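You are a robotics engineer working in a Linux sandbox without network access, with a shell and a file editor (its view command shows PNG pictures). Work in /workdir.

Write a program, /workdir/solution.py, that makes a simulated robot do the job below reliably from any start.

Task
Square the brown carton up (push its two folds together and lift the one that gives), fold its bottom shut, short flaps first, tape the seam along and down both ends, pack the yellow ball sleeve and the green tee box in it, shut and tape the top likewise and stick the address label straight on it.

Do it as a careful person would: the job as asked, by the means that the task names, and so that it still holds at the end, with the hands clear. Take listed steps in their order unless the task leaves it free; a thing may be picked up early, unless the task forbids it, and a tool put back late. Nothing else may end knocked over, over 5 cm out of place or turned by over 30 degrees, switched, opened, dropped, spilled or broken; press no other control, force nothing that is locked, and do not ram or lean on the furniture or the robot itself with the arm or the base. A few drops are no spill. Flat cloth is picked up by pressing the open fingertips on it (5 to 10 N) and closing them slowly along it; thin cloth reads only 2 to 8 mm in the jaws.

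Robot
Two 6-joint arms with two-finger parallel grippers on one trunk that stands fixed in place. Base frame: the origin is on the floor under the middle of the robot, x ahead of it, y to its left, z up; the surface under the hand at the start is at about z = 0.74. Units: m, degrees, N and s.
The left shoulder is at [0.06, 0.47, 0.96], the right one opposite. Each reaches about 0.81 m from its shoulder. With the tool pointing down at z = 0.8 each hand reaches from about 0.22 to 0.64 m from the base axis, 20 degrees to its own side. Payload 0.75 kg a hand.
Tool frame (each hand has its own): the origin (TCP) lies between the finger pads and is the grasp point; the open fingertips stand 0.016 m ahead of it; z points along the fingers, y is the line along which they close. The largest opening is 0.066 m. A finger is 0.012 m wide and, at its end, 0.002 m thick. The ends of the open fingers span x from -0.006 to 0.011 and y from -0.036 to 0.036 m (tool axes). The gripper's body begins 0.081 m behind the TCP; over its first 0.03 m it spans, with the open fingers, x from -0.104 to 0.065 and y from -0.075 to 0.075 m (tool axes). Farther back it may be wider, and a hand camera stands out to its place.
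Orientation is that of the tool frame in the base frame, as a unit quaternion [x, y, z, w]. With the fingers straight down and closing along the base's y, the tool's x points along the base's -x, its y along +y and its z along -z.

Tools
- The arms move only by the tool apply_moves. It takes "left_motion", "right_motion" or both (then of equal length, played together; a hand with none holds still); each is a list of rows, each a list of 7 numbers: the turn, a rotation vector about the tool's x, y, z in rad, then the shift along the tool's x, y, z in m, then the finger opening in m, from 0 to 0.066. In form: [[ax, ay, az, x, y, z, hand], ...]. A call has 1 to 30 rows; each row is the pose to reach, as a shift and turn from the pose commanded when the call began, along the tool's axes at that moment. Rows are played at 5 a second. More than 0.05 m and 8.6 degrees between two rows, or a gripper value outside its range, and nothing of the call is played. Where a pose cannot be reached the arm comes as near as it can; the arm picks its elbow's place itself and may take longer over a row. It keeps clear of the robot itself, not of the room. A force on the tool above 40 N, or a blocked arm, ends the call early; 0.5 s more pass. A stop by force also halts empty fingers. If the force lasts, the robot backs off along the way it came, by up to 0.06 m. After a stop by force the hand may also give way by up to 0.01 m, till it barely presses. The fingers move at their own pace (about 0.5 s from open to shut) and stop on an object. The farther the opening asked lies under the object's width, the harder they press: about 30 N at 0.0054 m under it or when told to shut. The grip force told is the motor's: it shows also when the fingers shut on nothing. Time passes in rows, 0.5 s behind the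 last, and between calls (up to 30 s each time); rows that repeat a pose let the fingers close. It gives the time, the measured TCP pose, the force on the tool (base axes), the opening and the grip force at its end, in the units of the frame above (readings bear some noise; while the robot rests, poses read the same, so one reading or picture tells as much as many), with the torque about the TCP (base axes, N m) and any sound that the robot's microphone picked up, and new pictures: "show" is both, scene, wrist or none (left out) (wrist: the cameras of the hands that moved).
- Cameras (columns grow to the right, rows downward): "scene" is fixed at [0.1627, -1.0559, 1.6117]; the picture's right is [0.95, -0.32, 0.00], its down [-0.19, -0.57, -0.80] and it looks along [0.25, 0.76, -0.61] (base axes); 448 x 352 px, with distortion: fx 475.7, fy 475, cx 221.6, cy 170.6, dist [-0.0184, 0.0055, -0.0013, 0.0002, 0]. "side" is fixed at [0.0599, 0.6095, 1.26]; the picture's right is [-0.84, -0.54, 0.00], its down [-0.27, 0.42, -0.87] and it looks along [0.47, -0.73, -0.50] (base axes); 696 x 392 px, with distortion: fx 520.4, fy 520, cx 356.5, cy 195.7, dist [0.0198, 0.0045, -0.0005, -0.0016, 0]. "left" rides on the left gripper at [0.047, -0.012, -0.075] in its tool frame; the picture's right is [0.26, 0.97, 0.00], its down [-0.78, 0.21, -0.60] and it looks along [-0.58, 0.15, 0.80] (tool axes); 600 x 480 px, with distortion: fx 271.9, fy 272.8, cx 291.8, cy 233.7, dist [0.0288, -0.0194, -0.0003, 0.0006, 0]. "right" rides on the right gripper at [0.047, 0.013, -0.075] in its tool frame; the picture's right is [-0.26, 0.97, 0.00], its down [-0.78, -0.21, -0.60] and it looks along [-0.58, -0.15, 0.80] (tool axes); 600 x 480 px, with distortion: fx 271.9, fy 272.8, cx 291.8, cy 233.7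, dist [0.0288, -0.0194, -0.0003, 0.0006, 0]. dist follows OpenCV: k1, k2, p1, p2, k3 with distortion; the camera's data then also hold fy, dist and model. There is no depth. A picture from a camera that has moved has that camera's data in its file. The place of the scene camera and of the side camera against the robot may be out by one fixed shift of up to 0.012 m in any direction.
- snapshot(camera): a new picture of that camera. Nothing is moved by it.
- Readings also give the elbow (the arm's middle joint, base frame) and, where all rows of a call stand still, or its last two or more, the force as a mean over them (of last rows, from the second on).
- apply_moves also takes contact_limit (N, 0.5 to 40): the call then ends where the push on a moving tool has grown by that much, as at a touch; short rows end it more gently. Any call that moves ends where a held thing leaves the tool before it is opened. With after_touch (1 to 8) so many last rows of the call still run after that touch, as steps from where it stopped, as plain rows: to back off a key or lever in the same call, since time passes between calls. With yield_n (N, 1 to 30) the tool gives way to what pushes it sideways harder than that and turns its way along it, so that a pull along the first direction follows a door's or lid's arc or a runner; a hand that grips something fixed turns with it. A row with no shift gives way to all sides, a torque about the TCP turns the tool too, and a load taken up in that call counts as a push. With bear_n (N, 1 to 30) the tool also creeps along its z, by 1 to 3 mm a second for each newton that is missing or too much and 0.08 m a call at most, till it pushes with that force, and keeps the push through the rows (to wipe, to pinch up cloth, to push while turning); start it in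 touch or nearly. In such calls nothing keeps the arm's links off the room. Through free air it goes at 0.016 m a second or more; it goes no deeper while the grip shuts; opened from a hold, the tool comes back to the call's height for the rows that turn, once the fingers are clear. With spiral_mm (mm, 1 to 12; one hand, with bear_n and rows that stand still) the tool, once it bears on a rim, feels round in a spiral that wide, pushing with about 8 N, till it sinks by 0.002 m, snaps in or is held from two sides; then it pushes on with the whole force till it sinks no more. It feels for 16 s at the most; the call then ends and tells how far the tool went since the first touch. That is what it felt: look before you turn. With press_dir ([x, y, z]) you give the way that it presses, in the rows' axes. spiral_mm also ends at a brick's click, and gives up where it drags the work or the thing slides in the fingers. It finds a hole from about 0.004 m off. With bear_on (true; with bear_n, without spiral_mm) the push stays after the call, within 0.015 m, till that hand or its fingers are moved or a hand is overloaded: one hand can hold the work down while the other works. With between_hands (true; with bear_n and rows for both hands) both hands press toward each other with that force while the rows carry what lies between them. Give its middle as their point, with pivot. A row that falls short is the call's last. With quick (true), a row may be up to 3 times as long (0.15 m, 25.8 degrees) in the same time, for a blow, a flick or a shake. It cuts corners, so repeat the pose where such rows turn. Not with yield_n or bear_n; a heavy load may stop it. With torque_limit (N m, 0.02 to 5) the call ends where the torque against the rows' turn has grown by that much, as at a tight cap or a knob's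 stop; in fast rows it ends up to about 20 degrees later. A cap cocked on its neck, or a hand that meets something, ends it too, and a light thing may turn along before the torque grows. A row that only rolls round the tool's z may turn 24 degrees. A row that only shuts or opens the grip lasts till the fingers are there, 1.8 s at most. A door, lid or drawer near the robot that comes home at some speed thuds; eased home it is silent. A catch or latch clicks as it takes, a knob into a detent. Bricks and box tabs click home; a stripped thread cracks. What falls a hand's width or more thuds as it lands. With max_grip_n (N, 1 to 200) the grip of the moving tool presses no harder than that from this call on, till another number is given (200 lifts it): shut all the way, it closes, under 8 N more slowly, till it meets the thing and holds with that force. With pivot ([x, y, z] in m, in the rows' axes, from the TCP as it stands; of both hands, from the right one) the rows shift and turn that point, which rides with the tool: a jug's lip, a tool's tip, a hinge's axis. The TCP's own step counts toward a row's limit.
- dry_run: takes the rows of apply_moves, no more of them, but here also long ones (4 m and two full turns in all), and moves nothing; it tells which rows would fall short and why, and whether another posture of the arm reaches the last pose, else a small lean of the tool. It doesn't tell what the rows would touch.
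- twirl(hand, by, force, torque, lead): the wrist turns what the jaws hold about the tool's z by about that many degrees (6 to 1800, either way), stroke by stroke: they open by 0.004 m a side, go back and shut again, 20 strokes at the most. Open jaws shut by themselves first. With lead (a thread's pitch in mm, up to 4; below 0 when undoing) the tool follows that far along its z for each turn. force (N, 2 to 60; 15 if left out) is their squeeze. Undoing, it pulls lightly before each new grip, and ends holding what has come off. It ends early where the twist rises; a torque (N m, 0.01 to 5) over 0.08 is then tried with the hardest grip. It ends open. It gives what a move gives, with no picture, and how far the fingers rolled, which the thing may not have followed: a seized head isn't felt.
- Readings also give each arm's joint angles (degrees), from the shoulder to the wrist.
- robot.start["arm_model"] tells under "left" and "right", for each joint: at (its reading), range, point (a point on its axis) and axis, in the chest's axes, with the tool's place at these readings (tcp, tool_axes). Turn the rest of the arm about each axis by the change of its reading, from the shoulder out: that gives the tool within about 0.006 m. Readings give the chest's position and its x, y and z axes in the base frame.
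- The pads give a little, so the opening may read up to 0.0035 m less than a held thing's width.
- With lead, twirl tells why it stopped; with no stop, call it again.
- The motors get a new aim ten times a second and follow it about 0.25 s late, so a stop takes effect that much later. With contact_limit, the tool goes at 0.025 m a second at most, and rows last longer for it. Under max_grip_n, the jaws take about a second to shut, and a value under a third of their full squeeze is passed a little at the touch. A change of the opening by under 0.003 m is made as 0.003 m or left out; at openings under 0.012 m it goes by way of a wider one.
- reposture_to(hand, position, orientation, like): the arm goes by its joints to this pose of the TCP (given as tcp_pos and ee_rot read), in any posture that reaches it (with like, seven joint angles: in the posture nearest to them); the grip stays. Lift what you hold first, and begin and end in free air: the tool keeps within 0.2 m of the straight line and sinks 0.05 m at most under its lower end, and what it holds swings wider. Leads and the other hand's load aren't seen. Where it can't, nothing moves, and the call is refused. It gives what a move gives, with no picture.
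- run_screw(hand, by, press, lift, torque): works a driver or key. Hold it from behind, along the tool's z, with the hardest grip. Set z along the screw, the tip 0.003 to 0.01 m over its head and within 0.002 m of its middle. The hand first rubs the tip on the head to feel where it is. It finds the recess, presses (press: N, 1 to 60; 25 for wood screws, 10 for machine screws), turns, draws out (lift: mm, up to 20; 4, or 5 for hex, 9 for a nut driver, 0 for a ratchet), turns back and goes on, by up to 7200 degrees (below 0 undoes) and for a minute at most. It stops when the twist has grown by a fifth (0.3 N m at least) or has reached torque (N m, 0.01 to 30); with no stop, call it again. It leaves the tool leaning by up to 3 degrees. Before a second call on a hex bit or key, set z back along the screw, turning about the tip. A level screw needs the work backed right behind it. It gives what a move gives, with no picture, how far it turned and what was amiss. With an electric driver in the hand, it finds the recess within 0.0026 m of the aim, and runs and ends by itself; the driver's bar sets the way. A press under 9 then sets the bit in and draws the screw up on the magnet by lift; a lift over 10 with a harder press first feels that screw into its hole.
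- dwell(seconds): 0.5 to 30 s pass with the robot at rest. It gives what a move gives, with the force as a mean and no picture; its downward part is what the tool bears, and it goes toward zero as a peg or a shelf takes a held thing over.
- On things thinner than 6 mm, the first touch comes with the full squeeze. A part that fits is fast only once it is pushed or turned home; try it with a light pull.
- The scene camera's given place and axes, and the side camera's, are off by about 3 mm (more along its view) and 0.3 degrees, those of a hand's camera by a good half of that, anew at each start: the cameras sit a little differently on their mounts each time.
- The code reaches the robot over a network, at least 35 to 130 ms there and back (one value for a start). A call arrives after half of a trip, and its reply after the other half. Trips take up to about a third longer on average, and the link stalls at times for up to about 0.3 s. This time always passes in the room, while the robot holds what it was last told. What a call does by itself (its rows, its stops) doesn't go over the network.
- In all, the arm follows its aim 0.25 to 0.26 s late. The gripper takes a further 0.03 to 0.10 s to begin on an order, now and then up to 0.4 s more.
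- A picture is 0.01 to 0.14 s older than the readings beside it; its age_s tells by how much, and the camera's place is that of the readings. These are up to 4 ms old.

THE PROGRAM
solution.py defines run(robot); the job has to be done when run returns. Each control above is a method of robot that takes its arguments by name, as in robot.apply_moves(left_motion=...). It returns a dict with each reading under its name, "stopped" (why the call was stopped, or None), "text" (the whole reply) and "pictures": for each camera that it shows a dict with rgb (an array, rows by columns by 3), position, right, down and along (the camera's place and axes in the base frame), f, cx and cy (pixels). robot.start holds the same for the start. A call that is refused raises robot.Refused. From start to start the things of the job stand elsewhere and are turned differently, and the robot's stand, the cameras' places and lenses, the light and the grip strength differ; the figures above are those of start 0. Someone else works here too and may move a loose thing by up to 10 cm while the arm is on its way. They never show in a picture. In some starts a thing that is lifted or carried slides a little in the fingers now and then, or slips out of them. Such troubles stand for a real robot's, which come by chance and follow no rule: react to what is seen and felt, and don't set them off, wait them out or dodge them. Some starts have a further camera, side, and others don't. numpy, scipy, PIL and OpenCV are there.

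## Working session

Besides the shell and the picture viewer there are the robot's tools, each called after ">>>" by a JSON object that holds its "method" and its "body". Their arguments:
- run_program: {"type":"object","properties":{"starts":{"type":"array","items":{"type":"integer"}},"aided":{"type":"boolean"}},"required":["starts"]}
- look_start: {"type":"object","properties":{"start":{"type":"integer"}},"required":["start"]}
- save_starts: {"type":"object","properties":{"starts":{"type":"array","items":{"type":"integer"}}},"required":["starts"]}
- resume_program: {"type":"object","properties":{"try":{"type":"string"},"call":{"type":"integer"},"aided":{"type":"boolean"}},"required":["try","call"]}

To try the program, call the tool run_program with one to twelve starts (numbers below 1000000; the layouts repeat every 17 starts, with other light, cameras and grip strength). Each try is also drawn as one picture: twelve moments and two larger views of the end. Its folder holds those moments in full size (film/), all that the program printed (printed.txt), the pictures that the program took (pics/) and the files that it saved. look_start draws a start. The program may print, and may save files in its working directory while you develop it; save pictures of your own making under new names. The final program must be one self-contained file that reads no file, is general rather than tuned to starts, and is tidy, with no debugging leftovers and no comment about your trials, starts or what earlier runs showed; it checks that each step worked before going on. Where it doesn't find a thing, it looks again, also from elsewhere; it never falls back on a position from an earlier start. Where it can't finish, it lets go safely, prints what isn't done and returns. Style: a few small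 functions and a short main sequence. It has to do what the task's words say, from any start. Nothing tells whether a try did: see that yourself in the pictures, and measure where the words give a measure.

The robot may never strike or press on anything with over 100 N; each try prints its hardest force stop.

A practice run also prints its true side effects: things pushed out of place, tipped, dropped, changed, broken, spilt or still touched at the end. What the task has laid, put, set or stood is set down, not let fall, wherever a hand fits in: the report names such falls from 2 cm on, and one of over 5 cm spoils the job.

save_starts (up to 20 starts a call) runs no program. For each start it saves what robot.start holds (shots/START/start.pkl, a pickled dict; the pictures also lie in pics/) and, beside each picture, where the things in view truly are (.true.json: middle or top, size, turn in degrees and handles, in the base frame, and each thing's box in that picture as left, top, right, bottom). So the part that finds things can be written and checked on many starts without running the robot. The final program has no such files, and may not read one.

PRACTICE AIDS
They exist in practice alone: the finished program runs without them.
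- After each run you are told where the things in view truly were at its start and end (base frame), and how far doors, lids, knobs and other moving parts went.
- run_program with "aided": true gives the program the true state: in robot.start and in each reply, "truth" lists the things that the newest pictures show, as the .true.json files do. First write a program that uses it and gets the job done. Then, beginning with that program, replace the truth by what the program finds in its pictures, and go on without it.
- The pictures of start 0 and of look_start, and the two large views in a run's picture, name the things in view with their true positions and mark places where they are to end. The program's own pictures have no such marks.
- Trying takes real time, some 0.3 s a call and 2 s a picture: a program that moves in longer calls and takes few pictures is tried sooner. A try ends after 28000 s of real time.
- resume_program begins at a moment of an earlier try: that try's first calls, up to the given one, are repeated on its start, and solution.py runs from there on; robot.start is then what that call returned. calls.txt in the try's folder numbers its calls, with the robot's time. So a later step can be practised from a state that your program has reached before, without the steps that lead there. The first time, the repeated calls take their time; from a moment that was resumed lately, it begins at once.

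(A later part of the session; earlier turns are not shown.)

>>> {"method": "run_program", "body": {"starts": [104,107,108,109,110,111,112,113], "aided": true}}

```text
start 104: the program ran to its end; ended at 157 s after 111 calls; force stops 0; side effects: none; picture: runs/126_start104/film.png
truly, at the start (base frame, m): brown carton middle [0.462, -0.1, 0.742], turned -105.0 degrees; yellow ball sleeve middle [0.345, 0.113, 0.763], turned 105.0 degrees; brown carton inside top [0.419, -0.088, 0.818], turned -105.0 degrees; green tee box middle [0.463, 0.095, 0.755], turned 88.0 degrees; address label middle [0.522, 0.264, 0.815], turned -89.0 degrees; brown carton back bottom flap middle [0.337, -0.221, 0.751], turned to 0.0 degrees (shut 90.0, open 0.0); brown carton back wall middle [0.423, -0.245, 0.751], turned to 178.0 degrees (shut 90.0, open 0.0); brown carton front bottom flap middle [0.376, -0.077, 0.742], turned to 0.0 degrees (shut 90.0, open 0.0); brown carton left bottom flap middle [0.388, -0.049, 0.748], turned to 0.0 degrees (shut 90.0, open 0.0); brown carton right bottom flap middle [0.333, -0.251, 0.744], turned to -0.0 degrees (shut 90.0, open 0.0); brown carton left wall middle [0.47, -0.071, 0.748], turned to 2.0 degrees (shut 90.0, open 0.0); brown carton back top flap middle [0.508, -0.268, 0.751], turned to 0.0 degrees (shut 90.0, open 0.0); label feeder middle [0.558, 0.264, 0.777], turned -89.0 degrees; brown carton front top flap middle [0.548, -0.124, 0.742], turned to 0.0 degrees (shut 90.0, open 0.0); brown carton left top flap middle [0.552, -0.093, 0.748], turned to 0.0 degrees (shut 90.0, open 0.0); red tape gun middle [0.492, -0.525, 0.769], turned 5.0 degrees
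truly, at the end (base frame, m): brown carton middle [0.462, -0.1, 0.742], turned -105.0 degrees; yellow ball sleeve middle [0.345, 0.113, 0.763], turned 105.0 degrees; brown carton inside top [0.419, -0.088, 0.818], turned -105.0 degrees; green tee box middle [0.463, 0.095, 0.755], turned 88.0 degrees; address label middle [0.522, 0.264, 0.815], turned -89.0 degrees; brown carton right wall middle [0.415, -0.274, 0.744], turned to 2.0 degrees (shut 90.0, open 0.0); brown carton back wall middle [0.423, -0.245, 0.751], turned to 178.0 degrees (shut 90.0, open 0.0); brown carton right top flap middle [0.496, -0.296, 0.744], turned to -0.0 degrees (shut 90.0, open 0.0); label feeder middle [0.558, 0.264, 0.777], turned -89.0 degrees; red tape gun middle [0.492, -0.525, 0.769], turned 5.0 degrees; brown carton back top flap middle [0.508, -0.268, 0.751], turned to 0.0 degrees (shut 90.0, open 0.0); brown carton right bottom flap middle [0.333, -0.251, 0.744], turned to -0.0 degrees (shut 90.0, open 0.0); brown carton back bottom flap middle [0.337, -0.221, 0.751], turned to 0.0 degrees (shut 90.0, open 0.0)
truly, parts that move: brown carton back bottom flap turns from 90 (shut) to 0 (open) degrees: 0 at the start, 0 to 0 on the way, 0 at the end; brown carton back wall turns from 90 (shut) to 0 (open) degrees: 178 at the start, 178 to 178 on the way, 178 at the end; brown carton front bottom flap turns from 90 (shut) to 0 (open) degrees: 0 at the start, 0 to 0 on the way, 0 at the end; brown carton left bottom flap turns from 90 (shut) to 0 (open) degrees: 0 at the start, 0 to 0 on the way, 0 at the end; brown carton right bottom flap turns from 90 (shut) to 0 (open) degrees: -0 at the start, -0 to -0 on the way, -0 at the end; brown carton left wall turns from 90 (shut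) to 0 (open) degrees: 2 at the start, 2 to 2 on the way, 2 at the end; brown carton back top flap turns from 90 (shut) to 0 (open) degrees: 0 at the start, 0 to 0 on the way, 0 at the end; brown carton front top flap turns from 90 (shut) to 0 (open) degrees: 0 at the start, 0 to 0 on the way, 0 at the end

start 107: the program ran to its end; ended at 154 s after 111 calls; force stops 0; side effects: none; picture: runs/126_start107/film.png
truly, at the start (base frame, m): brown carton middle [0.482, -0.173, 0.742], turned -90.0 degrees; yellow ball sleeve middle [0.285, 0.143, 0.763], turned -111.0 degrees; brown carton inside top [0.437, -0.173, 0.818], turned -90.0 degrees; green tee box middle [0.378, 0.068, 0.755], turned 93.0 degrees; address label middle [0.489, 0.018, 0.815], turned -87.0 degrees; brown carton front bottom flap middle [0.393, -0.174, 0.742], turned to 0.0 degrees (shut 90.0, open 0.0); brown carton left bottom flap middle [0.397, -0.143, 0.748], turned to 0.0 degrees (shut 90.0, open 0.0); brown carton back bottom flap middle [0.394, -0.324, 0.751], turned to 0.0 degrees (shut 90.0, open 0.0); brown carton left wall middle [0.482, -0.143, 0.748], turned to 2.0 degrees (shut 90.0, open 0.0); brown carton back wall middle [0.483, -0.323, 0.751], turned to 178.0 degrees (shut 90.0, open 0.0); brown carton right bottom flap middle [0.398, -0.354, 0.744], turned to -0.0 degrees (shut 90.0, open 0.0); brown carton right wall middle [0.483, -0.353, 0.744], turned to 2.0 degrees (shut 90.0, open 0.0); label feeder middle [0.524, 0.019, 0.777], turned -87.0 degrees; brown carton left top flap middle [0.567, -0.142, 0.748], turned to 0.0 degrees (shut 90.0, open 0.0); brown carton front top flap middle [0.571, -0.172, 0.742], turned to 0.0 degrees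 (shut 90.0, open 0.0); brown carton back top flap middle [0.572, -0.322, 0.751], turned to 0.0 degrees (shut 90.0, open 0.0)
truly, at the end (base frame, m): brown carton middle [0.482, -0.173, 0.742], turned -90.0 degrees; yellow ball sleeve middle [0.285, 0.143, 0.763], turned -111.0 degrees; brown carton inside top [0.437, -0.173, 0.818], turned -90.0 degrees; green tee box middle [0.378, 0.068, 0.755], turned 93.0 degrees; address label middle [0.489, 0.018, 0.815], turned -87.0 degrees; brown carton back bottom flap middle [0.394, -0.324, 0.751], turned to 0.0 degrees (shut 90.0, open 0.0); brown carton right bottom flap middle [0.398, -0.354, 0.744], turned to -0.0 degrees (shut 90.0, open 0.0); brown carton back wall middle [0.483, -0.323, 0.751], turned to 178.0 degrees (shut 90.0, open 0.0); brown carton right wall middle [0.483, -0.353, 0.744], turned to 2.0 degrees (shut 90.0, open 0.0); brown carton back top flap middle [0.572, -0.322, 0.751], turned to 0.0 degrees (shut 90.0, open 0.0); brown carton right top flap middle [0.568, -0.352, 0.744], turned to -0.0 degrees (shut 90.0, open 0.0); brown carton front bottom flap middle [0.393, -0.174, 0.742], turned to 0.0 degrees (shut 90.0, open 0.0); red tape gun middle [0.518, -0.584, 0.769], turned -7.0 degrees; brown carton left bottom flap middle [0.397, -0.143, 0.748], turned to 0.0 degrees (shut 90.0, open 0.0); brown carton left wall middle [0.482, -0.143, 0.748], turned to 2.0 degrees (shut 90.0, open 0.0); brown carton front top flap middle [0.571, -0.172, 0.742], turned to 0.0 degrees (shut 90.0, open 0.0)
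truly, parts that move: brown carton front bottom flap turns from 90 (shut) to 0 (open) degrees: 0 at the start, 0 to 0 on the way, 0 at the end; brown carton left bottom flap turns from 90 (shut) to 0 (open) degrees: 0 at the start, 0 to 0 on the way, 0 at the end; brown carton back bottom flap turns from 90 (shut) to 0 (open) degrees: 0 at the start, 0 to 0 on the way, 0 at the end; brown carton left wall turns from 90 (shut) to 0 (open) degrees: 2 at the start, 2 to 2 on the way, 2 at the end; brown carton back wall turns from 90 (shut) to 0 (open) degrees: 178 at the start, 178 to 178 on the way, 178 at the end; brown carton right bottom flap turns from 90 (shut) to 0 (open) degrees: -0 at the start, -0 to -0 on the way, -0 at the end; brown carton right wall turns from 90 (shut) to 0 (open) degrees: 2 at the start, 2 to 2 on the way, 2 at the end; brown carton left top flap turns from 90 (shut) to 0 (open) degrees: 0 at the start, 0 to 0 on the way, 0 at the end

start 108: the program ran to its end; ended at 155 s after 111 calls; force stops 0; side effects: none; picture: runs/126_start108/film.png
truly, at the start (base frame, m): yellow ball sleeve middle [0.314, 0.039, 0.763], turned -45.0 degrees; brown carton inside top [0.437, -0.196, 0.818], turned -112.0 degrees; green tee box middle [0.459, 0.028, 0.755], turned 68.0 degrees; address label middle [0.562, -0.001, 0.815], turned -99.0 degrees; brown carton back top flap middle [0.504, -0.385, 0.751], turned to 0.0 degrees (shut 90.0, open 0.0); brown carton back wall middle [0.422, -0.352, 0.751], turned to 178.0 degrees (shut 90.0, open 0.0); brown carton right top flap middle [0.489, -0.411, 0.744], turned to -0.0 degrees (shut 90.0, open 0.0); brown carton right wall middle [0.41, -0.38, 0.744], turned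 to 2.0 degrees (shut 90.0, open 0.0); brown carton back bottom flap middle [0.339, -0.318, 0.751], turned to 0.0 degrees (shut 90.0, open 0.0); brown carton right bottom flap middle [0.332, -0.348, 0.744], turned to -0.0 degrees (shut 90.0, open 0.0); brown carton front top flap middle [0.56, -0.246, 0.742], turned to 0.0 degrees (shut 90.0, open 0.0); brown carton left top flap middle [0.568, -0.217, 0.748], turned to 0.0 degrees (shut 90.0, open 0.0); brown carton left wall middle [0.489, -0.185, 0.748], turned to 2.0 degrees (shut 90.0, open 0.0); brown carton front bottom flap middle [0.396, -0.179, 0.742], turned to 0.0 degrees (shut 90.0, open 0.0); brown carton left bottom flap middle [0.41, -0.153, 0.748], turned to 0.0 degrees (shut 90.0, open 0.0); leaflet middle [0.782, -0.433, 0.873], turned -95.0 degrees
truly, at the end (base frame, m): brown carton middle [0.478, -0.213, 0.742], turned -112.0 degrees; yellow ball sleeve middle [0.314, 0.039, 0.763], turned -45.0 degrees; brown carton inside top [0.437, -0.196, 0.818], turned -112.0 degrees; green tee box middle [0.459, 0.028, 0.755], turned 68.0 degrees; address label middle [0.562, -0.001, 0.815], turned -99.0 degrees; brown carton back wall middle [0.422, -0.352, 0.751], turned to 178.0 degrees (shut 90.0, open 0.0); brown carton right wall middle [0.41, -0.38, 0.744], turned to 2.0 degrees (shut 90.0, open 0.0); brown carton back top flap middle [0.504, -0.385, 0.751], turned to 0.0 degrees (shut 90.0, open 0.0); brown carton back bottom flap middle [0.339, -0.318, 0.751], turned to 0.0 degrees (shut 90.0, open 0.0); brown carton right top flap middle [0.489, -0.411, 0.744], turned to -0.0 degrees (shut 90.0, open 0.0); brown carton right bottom flap middle [0.332, -0.348, 0.744], turned to -0.0 degrees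 (shut 90.0, open 0.0); brown carton front top flap middle [0.56, -0.246, 0.742], turned to 0.0 degrees (shut 90.0, open 0.0); brown carton left wall middle [0.489, -0.185, 0.748], turned to 2.0 degrees (shut 90.0, open 0.0); brown carton front bottom flap middle [0.396, -0.179, 0.742], turned to 0.0 degrees (shut 90.0, open 0.0); brown carton left top flap middle [0.568, -0.217, 0.748], turned to 0.0 degrees (shut 90.0, open 0.0); brown carton left bottom flap middle [0.41, -0.153, 0.748], turned to 0.0 degrees (shut 90.0, open 0.0)
truly, parts that move: brown carton back top flap turns from 90 (shut) to 0 (open) degrees: 0 at the start, 0 to 0 on the way, 0 at the end; brown carton back wall turns from 90 (shut) to 0 (open) degrees: 178 at the start, 178 to 178 on the way, 178 at the end; brown carton right top flap turns from 90 (shut) to 0 (open) degrees: -0 at the start, -0 to -0 on the way, -0 at the end; brown carton right wall turns from 90 (shut) to 0 (open) degrees: 2 at the start, 2 to 2 on the way, 2 at the end; brown carton back bottom flap turns from 90 (shut) to 0 (open) degrees: 0 at the start, 0 to 0 on the way, 0 at the end; brown carton right bottom flap turns from 90 (shut) to 0 (open) degrees: -0 at the start, -0 to -0 on the way, -0 at the end; brown carton front top flap turns from 90 (shut) to 0 (open) degrees: 0 at the start, 0 to 0 on the way, 0 at the end; brown carton left top flap turns from 90 (shut) to 0 (open) degrees: 0 at the start, 0 to 0 on the way, 0 at the end

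start 109: the program ran to its end; ended at 157 s after 111 calls; force stops 0; side effects: none; picture: runs/126_start109/film.png
truly, at the start (base frame, m): yellow ball sleeve middle [0.322, 0.142, 0.763], turned 96.0 degrees; brown carton inside top [0.415, -0.087, 0.818], turned -114.0 degrees; green tee box middle [0.432, 0.183, 0.755], turned 52.0 degrees; address label middle [0.567, 0.15, 0.815], turned -108.0 degrees; brown carton front bottom flap middle [0.375, -0.069, 0.742], turned to 0.0 degrees (shut 90.0, open 0.0); brown carton left bottom flap middle [0.39, -0.043, 0.748], turned to 0.0 degrees (shut 90.0, open 0.0); brown carton back bottom flap middle [0.314, -0.207, 0.751], turned to 0.0 degrees (shut 90.0, open 0.0); brown carton left wall middle [0.468, -0.078, 0.748], turned to 2.0 degrees (shut 90.0, open 0.0); brown carton back wall middle [0.396, -0.242, 0.751], turned to 178.0 degrees (shut 90.0, open 0.0); brown carton right bottom flap middle [0.306, -0.236, 0.744], turned to -0.0 degrees (shut 90.0, open 0.0); brown carton right wall middle [0.383, -0.27, 0.744], turned to 2.0 degrees (shut 90.0, open 0.0); brown carton left top flap middle [0.546, -0.112, 0.748], turned to 0.0 degrees (shut 90.0, open 0.0); brown carton front top flap middle [0.537, -0.141, 0.742], turned to 0.0 degrees (shut 90.0, open 0.0); brown carton back top flap middle [0.477, -0.278, 0.751], turned to 0.0 degrees (shut 90.0, open 0.0); brown carton right top flap middle [0.461, -0.304, 0.744], turned to -0.0 degrees (shut 90.0, open 0.0); label feeder middle [0.6, 0.138, 0.777], turned -108.0 degrees
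truly, at the end (base frame, m): brown carton middle [0.456, -0.105, 0.742], turned -114.0 degrees; yellow ball sleeve middle [0.322, 0.142, 0.763], turned 96.0 degrees; brown carton inside top [0.415, -0.087, 0.818], turned -114.0 degrees; green tee box middle [0.432, 0.183, 0.755], turned 52.0 degrees; address label middle [0.567, 0.15, 0.815], turned -108.0 degrees; red tape gun middle [0.489, -0.47, 0.769], turned 25.0 degrees; brown carton right top flap middle [0.461, -0.304, 0.744], turned to -0.0 degrees (shut 90.0, open 0.0); brown carton back top flap middle [0.477, -0.278, 0.751], turned to 0.0 degrees (shut 90.0, open 0.0); brown carton right wall middle [0.383, -0.27, 0.744], turned to 2.0 degrees (shut 90.0, open 0.0); brown carton back wall middle [0.396, -0.242, 0.751], turned to 178.0 degrees (shut 90.0, open 0.0); brown carton right bottom flap middle [0.306, -0.236, 0.744], turned to -0.0 degrees (shut 90.0, open 0.0); brown carton back bottom flap middle [0.314, -0.207, 0.751], turned to 0.0 degrees (shut 90.0, open 0.0); label feeder middle [0.6, 0.138, 0.777], turned -108.0 degrees; brown carton front top flap middle [0.537, -0.141, 0.742], turned to 0.0 degrees (shut 90.0, open 0.0)
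truly, parts that move: brown carton front bottom flap turns from 90 (shut) to 0 (open) degrees: 0 at the start, 0 to 0 on the way, 0 at the end; brown carton left bottom flap turns from 90 (shut) to 0 (open) degrees: 0 at the start, 0 to 0 on the way, 0 at the end; brown carton back bottom flap turns from 90 (shut) to 0 (open) degrees: 0 at the start, 0 to 0 on the way, 0 at the end; brown carton left wall turns from 90 (shut) to 0 (open) degrees: 2 at the start, 2 to 2 on the way, 2 at the end; brown carton back wall turns from 90 (shut) to 0 (open) degrees: 178 at the start, 178 to 178 on the way, 178 at the end; brown carton right bottom flap turns from 90 (shut) to 0 (open) degrees: -0 at the start, -0 to -0 on the way, -0 at the end; brown carton right wall turns from 90 (shut) to 0 (open) degrees: 2 at the start, 2 to 2 on the way, 2 at the end; brown carton left top flap turns from 90 (shut) to 0 (open) degrees: 0 at the start, 0 to 0 on the way, 0 at the end

start 110: the program ran to its end; ended at 160 s after 111 calls; force stops 0; side effects: none; picture: runs/126_start110/film.png
truly, at the start (base frame, m): brown carton middle [0.4, -0.174, 0.742], turned -71.0 degrees; yellow ball sleeve middle [0.339, 0.072, 0.763], turned 125.0 degrees; brown carton inside top [0.358, -0.188, 0.818], turned -71.0 degrees; green tee box middle [0.491, 0.137, 0.755], turned -112.0 degrees; address label middle [0.624, 0.046, 0.815], turned -103.0 degrees; brown carton left bottom flap middle [0.31, -0.173, 0.748], turned to 0.0 degrees (shut 90.0, open 0.0); brown carton front bottom flap middle [0.316, -0.203, 0.742], turned to 0.0 degrees (shut 90.0, open 0.0); brown carton left wall middle [0.39, -0.145, 0.748], turned to 2.0 degrees (shut 90.0, open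 0.0); brown carton back bottom flap middle [0.365, -0.344, 0.751], turned to 0.0 degrees (shut 90.0, open 0.0); brown carton back wall middle [0.449, -0.315, 0.751], turned to 178.0 degrees (shut 90.0, open 0.0); brown carton left top flap middle [0.47, -0.117, 0.748], turned to 0.0 degrees (shut 90.0, open 0.0); brown carton front top flap middle [0.484, -0.144, 0.742], turned to 0.0 degrees (shut 90.0, open 0.0); brown carton back top flap middle [0.533, -0.286, 0.751], turned to 0.0 degrees (shut 90.0, open 0.0)
truly, at the end (base frame, m): brown carton middle [0.4, -0.174, 0.742], turned -71.0 degrees; yellow ball sleeve middle [0.339, 0.072, 0.763], turned 125.0 degrees; brown carton inside top [0.358, -0.188, 0.818], turned -71.0 degrees; green tee box middle [0.491, 0.137, 0.755], turned -112.0 degrees; address label middle [0.624, 0.046, 0.815], turned -103.0 degrees; brown carton back bottom flap middle [0.365, -0.344, 0.751], turned to 0.0 degrees (shut 90.0, open 0.0); brown carton back wall middle [0.449, -0.315, 0.751], turned to 178.0 degrees (shut 90.0, open 0.0); brown carton back top flap middle [0.533, -0.286, 0.751], turned to 0.0 degrees (shut 90.0, open 0.0); red tape gun middle [0.479, -0.571, 0.769], turned -9.0 degrees; brown carton front bottom flap middle [0.316, -0.203, 0.742], turned to 0.0 degrees (shut 90.0, open 0.0); brown carton left bottom flap middle [0.31, -0.173, 0.748], turned to 0.0 degrees (shut 90.0, open 0.0); brown carton left wall middle [0.39, -0.145, 0.748], turned to 2.0 degrees (shut 90.0, open 0.0); brown carton front top flap middle [0.484, -0.144, 0.742], turned to 0.0 degrees (shut 90.0, open 0.0); brown carton left top flap middle [0.47, -0.117, 0.748], turned to 0.0 degrees (shut 90.0, open 0.0)
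truly, parts that move: brown carton left bottom flap turns from 90 (shut) to 0 (open) degrees: 0 at the start, 0 to 0 on the way, 0 at the end; brown carton front bottom flap turns from 90 (shut) to 0 (open) degrees: 0 at the start, 0 to 0 on the way, 0 at the end; brown carton left wall turns from 90 (shut) to 0 (open) degrees: 2 at the start, 2 to 2 on the way, 2 at the end; brown carton back bottom flap turns from 90 (shut) to 0 (open) degrees: 0 at the start, 0 to 0 on the way, 0 at the end; brown carton back wall turns from 90 (shut) to 0 (open) degrees: 178 at the start, 178 to 178 on the way, 178 at the end; brown carton left top flap turns from 90 (shut) to 0 (open) degrees: 0 at the start, 0 to 0 on the way, 0 at the end; brown carton front top flap turns from 90 (shut) to 0 (open) degrees: 0 at the start, 0 to 0 on the way, 0 at the end; brown carton back top flap turns from 90 (shut) to 0 (open) degrees: 0 at the start, 0 to 0 on the way, 0 at the end

start 111: the program ran to its end; ended at 149 s after 111 calls; force stops 0; side effects: none; picture: runs/126_start111/film.png
truly, at the start (base frame, m): brown carton middle [0.431, -0.163, 0.742], turned -44.0 degrees; yellow ball sleeve middle [0.385, 0.072, 0.763], turned 43.0 degrees; brown carton inside top [0.4, -0.196, 0.818], turned -44.0 degrees; green tee box middle [0.45, 0.198, 0.755], turned -152.0 degrees; address label middle [0.536, 0.065, 0.815], turned -113.0 degrees; brown carton left bottom flap middle [0.35, -0.204, 0.748], turned to 0.0 degrees (shut 90.0, open 0.0); brown carton front bottom flap middle [0.369, -0.228, 0.742], turned to 0.0 degrees (shut 90.0, open 0.0); brown carton left wall middle [0.409, -0.143, 0.748], turned to 2.0 degrees (shut 90.0, open 0.0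); brown carton back bottom flap middle [0.478, -0.331, 0.751], turned to 0.0 degrees (shut 90.0, open 0.0); brown carton left top flap middle [0.467, -0.081, 0.748], turned to 0.0 degrees (shut 90.0, open 0.0); brown carton back wall middle [0.539, -0.267, 0.751], turned to 178.0 degrees (shut 90.0, open 0.0); brown carton right bottom flap middle [0.503, -0.349, 0.744], turned to -0.0 degrees (shut 90.0, open 0.0); brown carton front top flap middle [0.492, -0.099, 0.742], turned to 0.0 degrees (shut 90.0, open 0.0); brown carton back top flap middle [0.6, -0.202, 0.751], turned to 0.0 degrees (shut 90.0, open 0.0); red tape gun middle [0.469, -0.508, 0.769], turned 18.0 degrees; label feeder middle [0.568, 0.051, 0.777], turned -113.0 degrees
truly, at the end (base frame, m): yellow ball sleeve middle [0.385, 0.072, 0.763], turned 43.0 degrees; brown carton inside top [0.4, -0.196, 0.818], turned -44.0 degrees; green tee box middle [0.45, 0.198, 0.755], turned -152.0 degrees; address label middle [0.536, 0.065, 0.815], turned -113.0 degrees; brown carton back bottom flap middle [0.478, -0.331, 0.751], turned to 0.0 degrees (shut 90.0, open 0.0); red tape gun middle [0.469, -0.508, 0.769], turned 18.0 degrees; brown carton right bottom flap middle [0.503, -0.349, 0.744], turned to -0.0 degrees (shut 90.0, open 0.0); brown carton back wall middle [0.539, -0.267, 0.751], turned to 178.0 degrees (shut 90.0, open 0.0); brown carton front bottom flap middle [0.369, -0.228, 0.742], turned to 0.0 degrees (shut 90.0, open 0.0); brown carton left bottom flap middle [0.35, -0.204, 0.748], turned to 0.0 degrees (shut 90.0, open 0.0); brown carton left wall middle [0.409, -0.143, 0.748], turned to 2.0 degrees (shut 90.0, open 0.0); brown carton back top flap middle [0.6, -0.202,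 0.751], turned to 0.0 degrees (shut 90.0, open 0.0)
truly, parts that move: brown carton left bottom flap turns from 90 (shut) to 0 (open) degrees: 0 at the start, 0 to 0 on the way, 0 at the end; brown carton front bottom flap turns from 90 (shut) to 0 (open) degrees: 0 at the start, 0 to 0 on the way, 0 at the end; brown carton left wall turns from 90 (shut) to 0 (open) degrees: 2 at the start, 2 to 2 on the way, 2 at the end; brown carton back bottom flap turns from 90 (shut) to 0 (open) degrees: 0 at the start, 0 to 0 on the way, 0 at the end; brown carton left top flap turns from 90 (shut) to 0 (open) degrees: 0 at the start, 0 to 0 on the way, 0 at the end; brown carton back wall turns from 90 (shut) to 0 (open) degrees: 178 at the start, 178 to 178 on the way, 178 at the end; brown carton right bottom flap turns from 90 (shut) to 0 (open) degrees: -0 at the start, -0 to -0 on the way, -0 at the end; brown carton front top flap turns from 90 (shut) to 0 (open) degrees: 0 at the start, 0 to 0 on the way, 0 at the end

start 112: the program ran to its end; ended at 154 s after 111 calls; force stops 0; side effects: none; picture: runs/126_start112/film.png
truly, at the start (base frame, m): brown carton middle [0.44, -0.148, 0.742], turned -81.0 degrees; yellow ball sleeve middle [0.368, 0.134, 0.763], turned 90.0 degrees; brown carton inside top [0.396, -0.155, 0.818], turned -81.0 degrees; green tee box middle [0.479, 0.145, 0.755], turned 175.0 degrees; address label middle [0.586, 0.138, 0.815], turned -73.0 degrees; brown carton left bottom flap middle [0.352, -0.131, 0.748], turned to 0.0 degrees (shut 90.0, open 0.0); brown carton front bottom flap middle [0.353, -0.162, 0.742], turned to 0.0 degrees (shut 90.0, open 0.0); brown carton left wall middle [0.436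, -0.118, 0.748], turned to 2.0 degrees (shut 90.0, open 0.0); brown carton back bottom flap middle [0.376, -0.31, 0.751], turned to 0.0 degrees (shut 90.0, open 0.0); brown carton back wall middle [0.463, -0.296, 0.751], turned to 178.0 degrees (shut 90.0, open 0.0); brown carton right bottom flap middle [0.384, -0.339, 0.744], turned to -0.0 degrees (shut 90.0, open 0.0); brown carton left top flap middle [0.52, -0.105, 0.748], turned to 0.0 degrees (shut 90.0, open 0.0); brown carton front top flap middle [0.528, -0.134, 0.742], turned to 0.0 degrees (shut 90.0, open 0.0); brown carton right wall middle [0.468, -0.326, 0.744], turned to 2.0 degrees (shut 90.0, open 0.0); brown carton back top flap middle [0.551, -0.282, 0.751], turned to 0.0 degrees (shut 90.0, open 0.0); brown carton right top flap middle [0.552, -0.313, 0.744], turned to -0.0 degrees (shut 90.0, open 0.0)
truly, at the end (base frame, m): brown carton middle [0.44, -0.148, 0.742], turned -81.0 degrees; yellow ball sleeve middle [0.368, 0.134, 0.763], turned 90.0 degrees; brown carton inside top [0.396, -0.155, 0.818], turned -81.0 degrees; green tee box middle [0.479, 0.145, 0.755], turned 175.0 degrees; address label middle [0.586, 0.138, 0.815], turned -73.0 degrees; brown carton back bottom flap middle [0.376, -0.31, 0.751], turned to 0.0 degrees (shut 90.0, open 0.0); brown carton right bottom flap middle [0.384, -0.339, 0.744], turned to -0.0 degrees (shut 90.0, open 0.0); brown carton back wall middle [0.463, -0.296, 0.751], turned to 178.0 degrees (shut 90.0, open 0.0); brown carton right wall middle [0.468, -0.326, 0.744], turned to 2.0 degrees (shut 90.0, open 0.0); brown carton back top flap middle [0.551, -0.282, 0.751], turned to 0.0 degrees (shut 90.0, open 0.0); brown carton right top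 flap middle [0.552, -0.313, 0.744], turned to -0.0 degrees (shut 90.0, open 0.0); brown carton front bottom flap middle [0.353, -0.162, 0.742], turned to 0.0 degrees (shut 90.0, open 0.0); brown carton left bottom flap middle [0.352, -0.131, 0.748], turned to 0.0 degrees (shut 90.0, open 0.0); brown carton left wall middle [0.436, -0.118, 0.748], turned to 2.0 degrees (shut 90.0, open 0.0); red tape gun middle [0.625, -0.552, 0.769], turned -5.0 degrees; brown carton front top flap middle [0.528, -0.134, 0.742], turned to 0.0 degrees (shut 90.0, open 0.0)
truly, parts that move: brown carton left bottom flap turns from 90 (shut) to 0 (open) degrees: 0 at the start, 0 to 0 on the way, 0 at the end; brown carton front bottom flap turns from 90 (shut) to 0 (open) degrees: 0 at the start, 0 to 0 on the way, 0 at the end; brown carton left wall turns from 90 (shut) to 0 (open) degrees: 2 at the start, 2 to 2 on the way, 2 at the end; brown carton back bottom flap turns from 90 (shut) to 0 (open) degrees: 0 at the start, 0 to 0 on the way, 0 at the end; brown carton back wall turns from 90 (shut) to 0 (open) degrees: 178 at the start, 178 to 178 on the way, 178 at the end; brown carton right bottom flap turns from 90 (shut) to 0 (open) degrees: -0 at the start, -0 to -0 on the way, -0 at the end; brown carton left top flap turns from 90 (shut) to 0 (open) degrees: 0 at the start, 0 to 0 on the way, 0 at the end; brown carton front top flap turns from 90 (shut) to 0 (open) degrees: 0 at the start, 0 to 0 on the way, 0 at the end

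start 113: the program ran to its end; ended at 149 s after 111 calls; force stops 0; side effects: none; picture: runs/126_start113/film.png
truly, at the start (base frame, m): brown carton middle [0.453, -0.085, 0.742], turned -107.0 degrees; yellow ball sleeve middle [0.318, 0.071, 0.763], turned 82.0 degrees; brown carton inside top [0.41, -0.072, 0.818], turned -107.0 degrees; green tee box middle [0.419, 0.137, 0.755], turned -20.0 degrees; address label middle [0.529, 0.152, 0.815], turned -100.0 degrees; brown carton back bottom flap middle [0.324, -0.202, 0.751], turned to 0.0 degrees (shut 90.0, open 0.0); label feeder middle [0.564, 0.146, 0.777], turned -100.0 degrees; brown carton front bottom flap middle [0.368, -0.059, 0.742], turned to 0.0 degrees (shut 90.0, open 0.0); brown carton right bottom flap middle [0.319, -0.232, 0.744], turned to -0.0 degrees (shut 90.0, open 0.0); brown carton back wall middle [0.409, -0.228, 0.751], turned to 178.0 degrees (shut 90.0, open 0.0); brown carton left bottom flap middle [0.38, -0.031, 0.748], turned to 0.0 degrees (shut 90.0, open 0.0); brown carton right wall middle [0.4, -0.257, 0.744], turned to 2.0 degrees (shut 90.0, open 0.0); brown carton left wall middle [0.461, -0.056, 0.748], turned to 2.0 degrees (shut 90.0, open 0.0); brown carton back top flap middle [0.493, -0.255, 0.751], turned to 0.0 degrees (shut 90.0, open 0.0); brown carton right top flap middle [0.481, -0.282, 0.744], turned to -0.0 degrees (shut 90.0, open 0.0); brown carton front top flap middle [0.537, -0.111, 0.742], turned to 0.0 degrees (shut 90.0, open 0.0)
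truly, at the end (base frame, m): brown carton middle [0.453, -0.085, 0.742], turned -107.0 degrees; yellow ball sleeve middle [0.318, 0.071, 0.763], turned 82.0 degrees; brown carton inside top [0.41, -0.072, 0.818], turned -107.0 degrees; green tee box middle [0.419, 0.137, 0.755], turned -20.0 degrees; address label middle [0.529, 0.152, 0.815], turned -100.0 degrees; red tape gun middle [0.504, -0.497, 0.769], turned 20.0 degrees; brown carton right top flap middle [0.481, -0.282, 0.744], turned to -0.0 degrees (shut 90.0, open 0.0); brown carton right wall middle [0.4, -0.257, 0.744], turned to 2.0 degrees (shut 90.0, open 0.0); brown carton back top flap middle [0.493, -0.255, 0.751], turned to 0.0 degrees (shut 90.0, open 0.0); brown carton back wall middle [0.409, -0.228, 0.751], turned to 178.0 degrees (shut 90.0, open 0.0); brown carton right bottom flap middle [0.319, -0.232, 0.744], turned to -0.0 degrees (shut 90.0, open 0.0); brown carton back bottom flap middle [0.324, -0.202, 0.751], turned to 0.0 degrees (shut 90.0, open 0.0); label feeder middle [0.564, 0.146, 0.777], turned -100.0 degrees
truly, parts that move: brown carton back bottom flap turns from 90 (shut) to 0 (open) degrees: 0 at the start, 0 to 0 on the way, 0 at the end; brown carton front bottom flap turns from 90 (shut) to 0 (open) degrees: 0 at the start, 0 to 0 on the way, 0 at the end; brown carton right bottom flap turns from 90 (shut) to 0 (open) degrees: -0 at the start, -0 to -0 on the way, -0 at the end; brown carton back wall turns from 90 (shut) to 0 (open) degrees: 178 at the start, 178 to 178 on the way, 178 at the end; brown carton left bottom flap turns from 90 (shut) to 0 (open) degrees: 0 at the start, 0 to 0 on the way, 0 at the end; brown carton right wall turns from 90 (shut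) to 0 (open) degrees: 2 at the start, 2 to 2 on the way, 2 at the end; brown carton left wall turns from 90 (shut) to 0 (open) degrees: 2 at the start, 2 to 2 on the way, 2 at the end; brown carton back top flap turns from 90 (shut) to 0 (open) degrees: 0 at the start, 0 to 0 on the way, 0 at the end
```

```bash
cd /workdir; ./sm.sh 126_ | cut -c1-160
```

```text
--- 126_start104
FAILED #107 File "solution.py", line 1152, in sharpness
 return (np.minimum(near, np.minimum(far, 0.08)) * view.sees(lines)).sum(1)
 ~~~~~~~~~^^^^^^^
 File "solution.py", line 347, in sees
 return (sample(self.free, self.project(points)) > 0) & (first_hit(past, self.T[:3, 3], points - self.T[:3, 3]) > 1)
 ~~~~~~~~~~~~~~~~~~~~~~~~~~~~~~~~~~~~~~~~~~~~~~^~~~~~~~~~~~~~~~~~~~~~~~~~~~~~~~~~~~~~~~~~~~~~~~~~~~~~~~~~~~~~
ValueError: operands could not be broadcast together with shapes (70,75) (70,)

end w-
--- 126_start107
FAILED #107 File "solution.py", line 1152, in sharpness
 return (np.minimum(near, np.minimum(far, 0.08)) * view.sees(lines)).sum(1)
 ~~~~~~~~~^^^^^^^
 File "solution.py", line 347, in sees
 return (sample(self.free, self.project(points)) > 0) & (first_hit(past, self.T[:3, 3], points - self.T[:3, 3]) > 1)
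 ~~~~~~~~~~~~~~~~~~~~~~~~~~~~~~~~~~~~~~~~~~~~~~^~~~~~~~~~~~~~~~~~~~~~~~~~~~~~~~~~~~~~~~~~~~~~~~~~~~~~~~~~~~~~
ValueError: operands could not be broadcast together with shapes (42,75) (42,)

end w2
--- 126_start108
FAILED #107 File "solution.py", line 1152, in sharpness
 return (np.minimum(near, np.minimum(far, 0.08)) * view.sees(lines)).sum(1)
 ~~~~~~~~~^^^^^^^
 File "solution.py", line 347, in sees
 return (sample(self.free, self.project(points)) > 0) & (first_hit(past, self.T[:3, 3], points - self.T[:3, 3]) > 1)
 ~~~~~~~~~~~~~~~~~~~~~~~~~~~~~~~~~~~~~~~~~~~~~~^~~~~~~~~~~~~~~~~~~~~~~~~~~~~~~~~~~~~~~~~~~~~~~~~~~~~~~~~~~~~~
ValueError: operands could not be broadcast together with shapes (55,75) (55,)

end w2
--- 126_start109
FAILED #107 File "solution.py", line 1152, in sharpness
 return (np.minimum(near, np.minimum(far, 0.08)) * view.sees(lines)).sum(1)
 ~~~~~~~~~^^^^^^^
 File "solution.py", line 347, in sees
 return (sample(self.free, self.project(points)) > 0) & (first_hit(past, self.T[:3, 3], points - self.T[:3, 3]) > 1)
 ~~~~~~~~~~~~~~~~~~~~~~~~~~~~~~~~~~~~~~~~~~~~~~^~~~~~~~~~~~~~~~~~~~~~~~~~~~~~~~~~~~~~~~~~~~~~~~~~~~~~~~~~~~~~
ValueError: operands could not be broadcast together with shapes (60,75) (60,)

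end w-
--- 126_start110
FAILED #107 File "solution.py", line 1152, in sharpness
 return (np.minimum(near, np.minimum(far, 0.08)) * view.sees(lines)).sum(1)
 ~~~~~~~~~^^^^^^^
 File "solution.py", line 347, in sees
 return (sample(self.free, self.project(points)) > 0) & (first_hit(past, self.T[:3, 3], points - self.T[:3, 3]) > 1)
 ~~~~~~~~~~~~~~~~~~~~~~~~~~~~~~~~~~~~~~~~~~~~~~^~~~~~~~~~~~~~~~~~~~~~~~~~~~~~~~~~~~~~~~~~~~~~~~~~~~~~~~~~~~~~
ValueError: operands could not be broadcast together with shapes (71,75) (71,)

end w2
--- 126_start111
FAILED #107 File "solution.py", line 1152, in sharpness
 return (np.minimum(near, np.minimum(far, 0.08)) * view.sees(lines)).sum(1)
 ~~~~~~~~~^^^^^^^
 File "solution.py", line 347, in sees
 return (sample(self.free, self.project(points)) > 0) & (first_hit(past, self.T[:3, 3], points - self.T[:3, 3]) > 1)
 ~~~~~~~~~~~~~~~~~~~~~~~~~~~~~~~~~~~~~~~~~~~~~~^~~~~~~~~~~~~~~~~~~~~~~~~~~~~~~~~~~~~~~~~~~~~~~~~~~~~~~~~~~~~~
ValueError: operands could not be broadcast together with shapes (94,75) (94,)

end w2
--- 126_start112
FAILED #107 File "solution.py", line 1152, in sharpness
 return (np.minimum(near, np.minimum(far, 0.08)) * view.sees(lines)).sum(1)
 ~~~~~~~~~^^^^^^^
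 File "solution.py", line 347, in sees
 return (sample(self.free, self.project(points)) > 0) & (first_hit(past, self.T[:3, 3], points - self.T[:3, 3]) > 1)
 ~~~~~~~~~~~~~~~~~~~~~~~~~~~~~~~~~~~~~~~~~~~~~~^~~~~~~~~~~~~~~~~~~~~~~~~~~~~~~~~~~~~~~~~~~~~~~~~~~~~~~~~~~~~~
ValueError: operands could not be broadcast together with shapes (86,75) (86,)

end w2
--- 126_start113
FAILED #107 File "solution.py", line 1152, in sharpness
 return (np.minimum(near, np.minimum(far, 0.08)) * view.sees(lines)).sum(1)
 ~~~~~~~~~^^^^^^^
 File "solution.py", line 347, in sees
 return (sample(self.free, self.project(points)) > 0) & (first_hit(past, self.T[:3, 3], points - self.T[:3, 3]) > 1)
 ~~~~~~~~~~~~~~~~~~~~~~~~~~~~~~~~~~~~~~~~~~~~~~^~~~~~~~~~~~~~~~~~~~~~~~~~~~~~~~~~~~~~~~~~~~~~~~~~~~~~~~~~~~~~
ValueError: operands could not be broadcast together with shapes (57,75) (57,)

end w-
```

```bash
cd /workdir/new; grep -n "def first_hit" -A22 a_geom.py; grep -n "def sees" -A22 b_vision.py; grep -n "def in_view" -A22 c_motion.py; grep -n "def sharpness" -A25 d_things.py
```

```text
159:def first_hit(boxes, origin, rays):
160-    """How far along each ray the nearest of the boxes lies; inf where there is none."""
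161-    nearest = np.full(len(rays), np.inf)
162-    for T, half in boxes:
163-        start, way = at(inv(T), origin), rays @ T[:3, :3] + 1e-12
164-        a, b = (-half - start) / way, (half - start) / way
165-        enter, leave = np.minimum(a, b).max(1), np.maximum(a, b).min(1)
166-        nearest = np.where((0 < enter) & (enter < leave), np.minimum(nearest, enter), nearest)
167-    return nearest
168-
169-
170-# ---------------------------------------------------------------- kinematics
171-
172-SIDES = ("left", "right")
173-SIGN = {"left": -1.0, "right": 1.0}
174-SHOULDER = {"left": np.array([0.06, 0.47, 0.96]), "right": np.array([0.06, -0.47, 0.96])}
175-LOWEST, HIGHEST = np.radians([[-175, -104, 2, -175, -105, -175], [175, 70, 178, 175, 126, 175]])
176-HOME = np.radians([15, -5, 90, 0, 85, 0])
177-HAND, OPEN = 0.2, 0.066
178-PALM = [block([-0.022, -0.075, -0.072], [0.022, 0.075, -0.1]), block([0.022, -0.03, -0.073], [0.065, 0.03, -0.1]),
179-        block([-0.115, -0.035, -0.09], [-0.04, 0.035, -0.137]), block([-0.03, -0.03, -0.1], [0.03, 0.03, -0.22])]
180-
181-
66:    def sees(self, points, past=()):
67-        """Which of the points are in the picture, and not hidden by the robot or by the boxes that it looks past."""
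68-        return (sample(self.free, self.project(points)) > 0) & (first_hit(past, self.T[:3, 3], points - self.T[:3, 3]) > 1)
69-
70-    def hits(self, boxes, pixels):
71-        return first_hit(boxes, self.T[:3, 3], self.camera.rays(pixels) @ self.T[:3, :3].T)
72-
73-    def likeness(self, colour):
74-        """From 1 where the picture has this colour to -1 where it has another; 0 where the robot is."""
75-        unlike = (((self.tint - colour.tint) / colour.spread) ** 2).sum(-1)
76-        return ((2 / (1 + unlike ** 2) - 1) * self.free).astype(np.float32)
77-
78-
79-class Colour:
80-    """A tint, how much it may vary, and the mix of tints that best sets it off from what is around."""
81-
82-    def __init__(self, tint, spread, contrast):
83-        self.tint, self.spread, self.contrast = np.array([tint, spread, contrast], np.float32)
84-
85-
86-def solve(misses, x, spread, scale):
87-    """One least squares step that plays down misses beyond `scale`; x is expected within `spread` of zero."""
88-    free = np.flatnonzero(spread)
336:    def in_view(self, thing):
337-        points = scatter(thing.looks(), 60)
338-        return sum(self.view(camera).sees(points, self.boxes(thing)).mean() for camera in self.cameras) > 0.3
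339-
340-    def locate(self, *things, reach=(0.12, 0.12, 0.5), guises=()):
341-        """Bring the poses of things, and those of the hands, up to date; gives how far off the first thing was."""
342-        views, before = self.views(scatter(things[0].looks(), 60)), corners(things[0].boxes())
343-        holding = [arm for arm in self.arms if arm.held in things]
344-        for arm in holding:
345-            arm.held.T = swivelled(views, arm.held, arm.tcp, self.boxes(arm.held))
346-        for view, shifted in zip(views, sight(views, things, self.boxes(*things), reach, guises=guises)):
347-            if view.camera.arm:
348-                view.camera.arm.chain = view.camera.arm.chain.shifted((shifted.T - view.T)[:3, 3])
349-        for arm in holding:
350-            arm.in_hand = inv(arm.tcp) @ arm.held.T
351-        return np.linalg.norm(corners(things[0].boxes()) - before, axis=1).max()
352-
353-    def redder(self, points, beside):
354-        """The share of the points that the cameras show redder than the points beside them."""
355-        votes = np.zeros(len(points))
356-        for view in self.views(points):
357-            free = view.sees(points, self.boxes()) & view.sees(beside)
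358-            votes += free * np.clip(np.subtract(*sample(view.tint[..., 0], view.project([points, beside]))) - 0.06, -0.06, 0.06)
297:    def sharpness(view):
298-        pixels, brightness = view.project(lines), view.tint[..., 2]
299-        out = unit(np.gradient(pixels, axis=1) @ [[0, -1], [1, 0]] + 1e-9)
300-        near, far = (np.abs(sample(brightness, pixels + k * out) - sample(brightness, pixels - k * out)) for k in (1.5, 5))
301-        return (np.minimum(near, np.minimum(far, 0.08)) * view.sees(lines)).sum(1)
302-
303-    return lines[np.argmax(sum(map(sharpness, views)))]
304-
305-
306-def table_corner(views, things):
307-    """Where the table's near edge and its left end meet."""
308-    views = [view.without([box for thing in things for box in thing.boxes()]) for view in views]
309-    x, y, _ = np.array([thing.T[:3, 3] for thing in things]).T
310-    xs, ys = np.arange(0.2, x.min(), 0.002), np.arange(y.max() + 0.04, 0.9, 0.002)
311-    near = table_edge(views, np.array([grid([x], np.arange(-0.5, 0.25, 0.01)) for x in xs]))[0, 0]
312-    return near, table_edge(views, np.array([grid(near + np.arange(0.02, 0.4, 0.01), [y]) for y in ys]))[0, 1]
313-
314-
315-def clutter(points):
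316-    """A box, turned and leaning as they do, round the features that stand over the table."""
317-    points = points[np.all((points > [0.5, -0.8, 0.83]) & (points < [1.1, 0.6, 1.15]), 1)]
318-    _, cell, counts = np.unique(np.round(points / 0.02), axis=0, return_inverse=True, return_counts=True)
319-    solid = points[counts[cell.ravel()] >= 4]
320-    if len(solid) < 100:
321-        return UNSEEN[1:]
322-    R = axes(np.linalg.eigh(np.cov(solid.T))[1][:, 0], y=Z)
```

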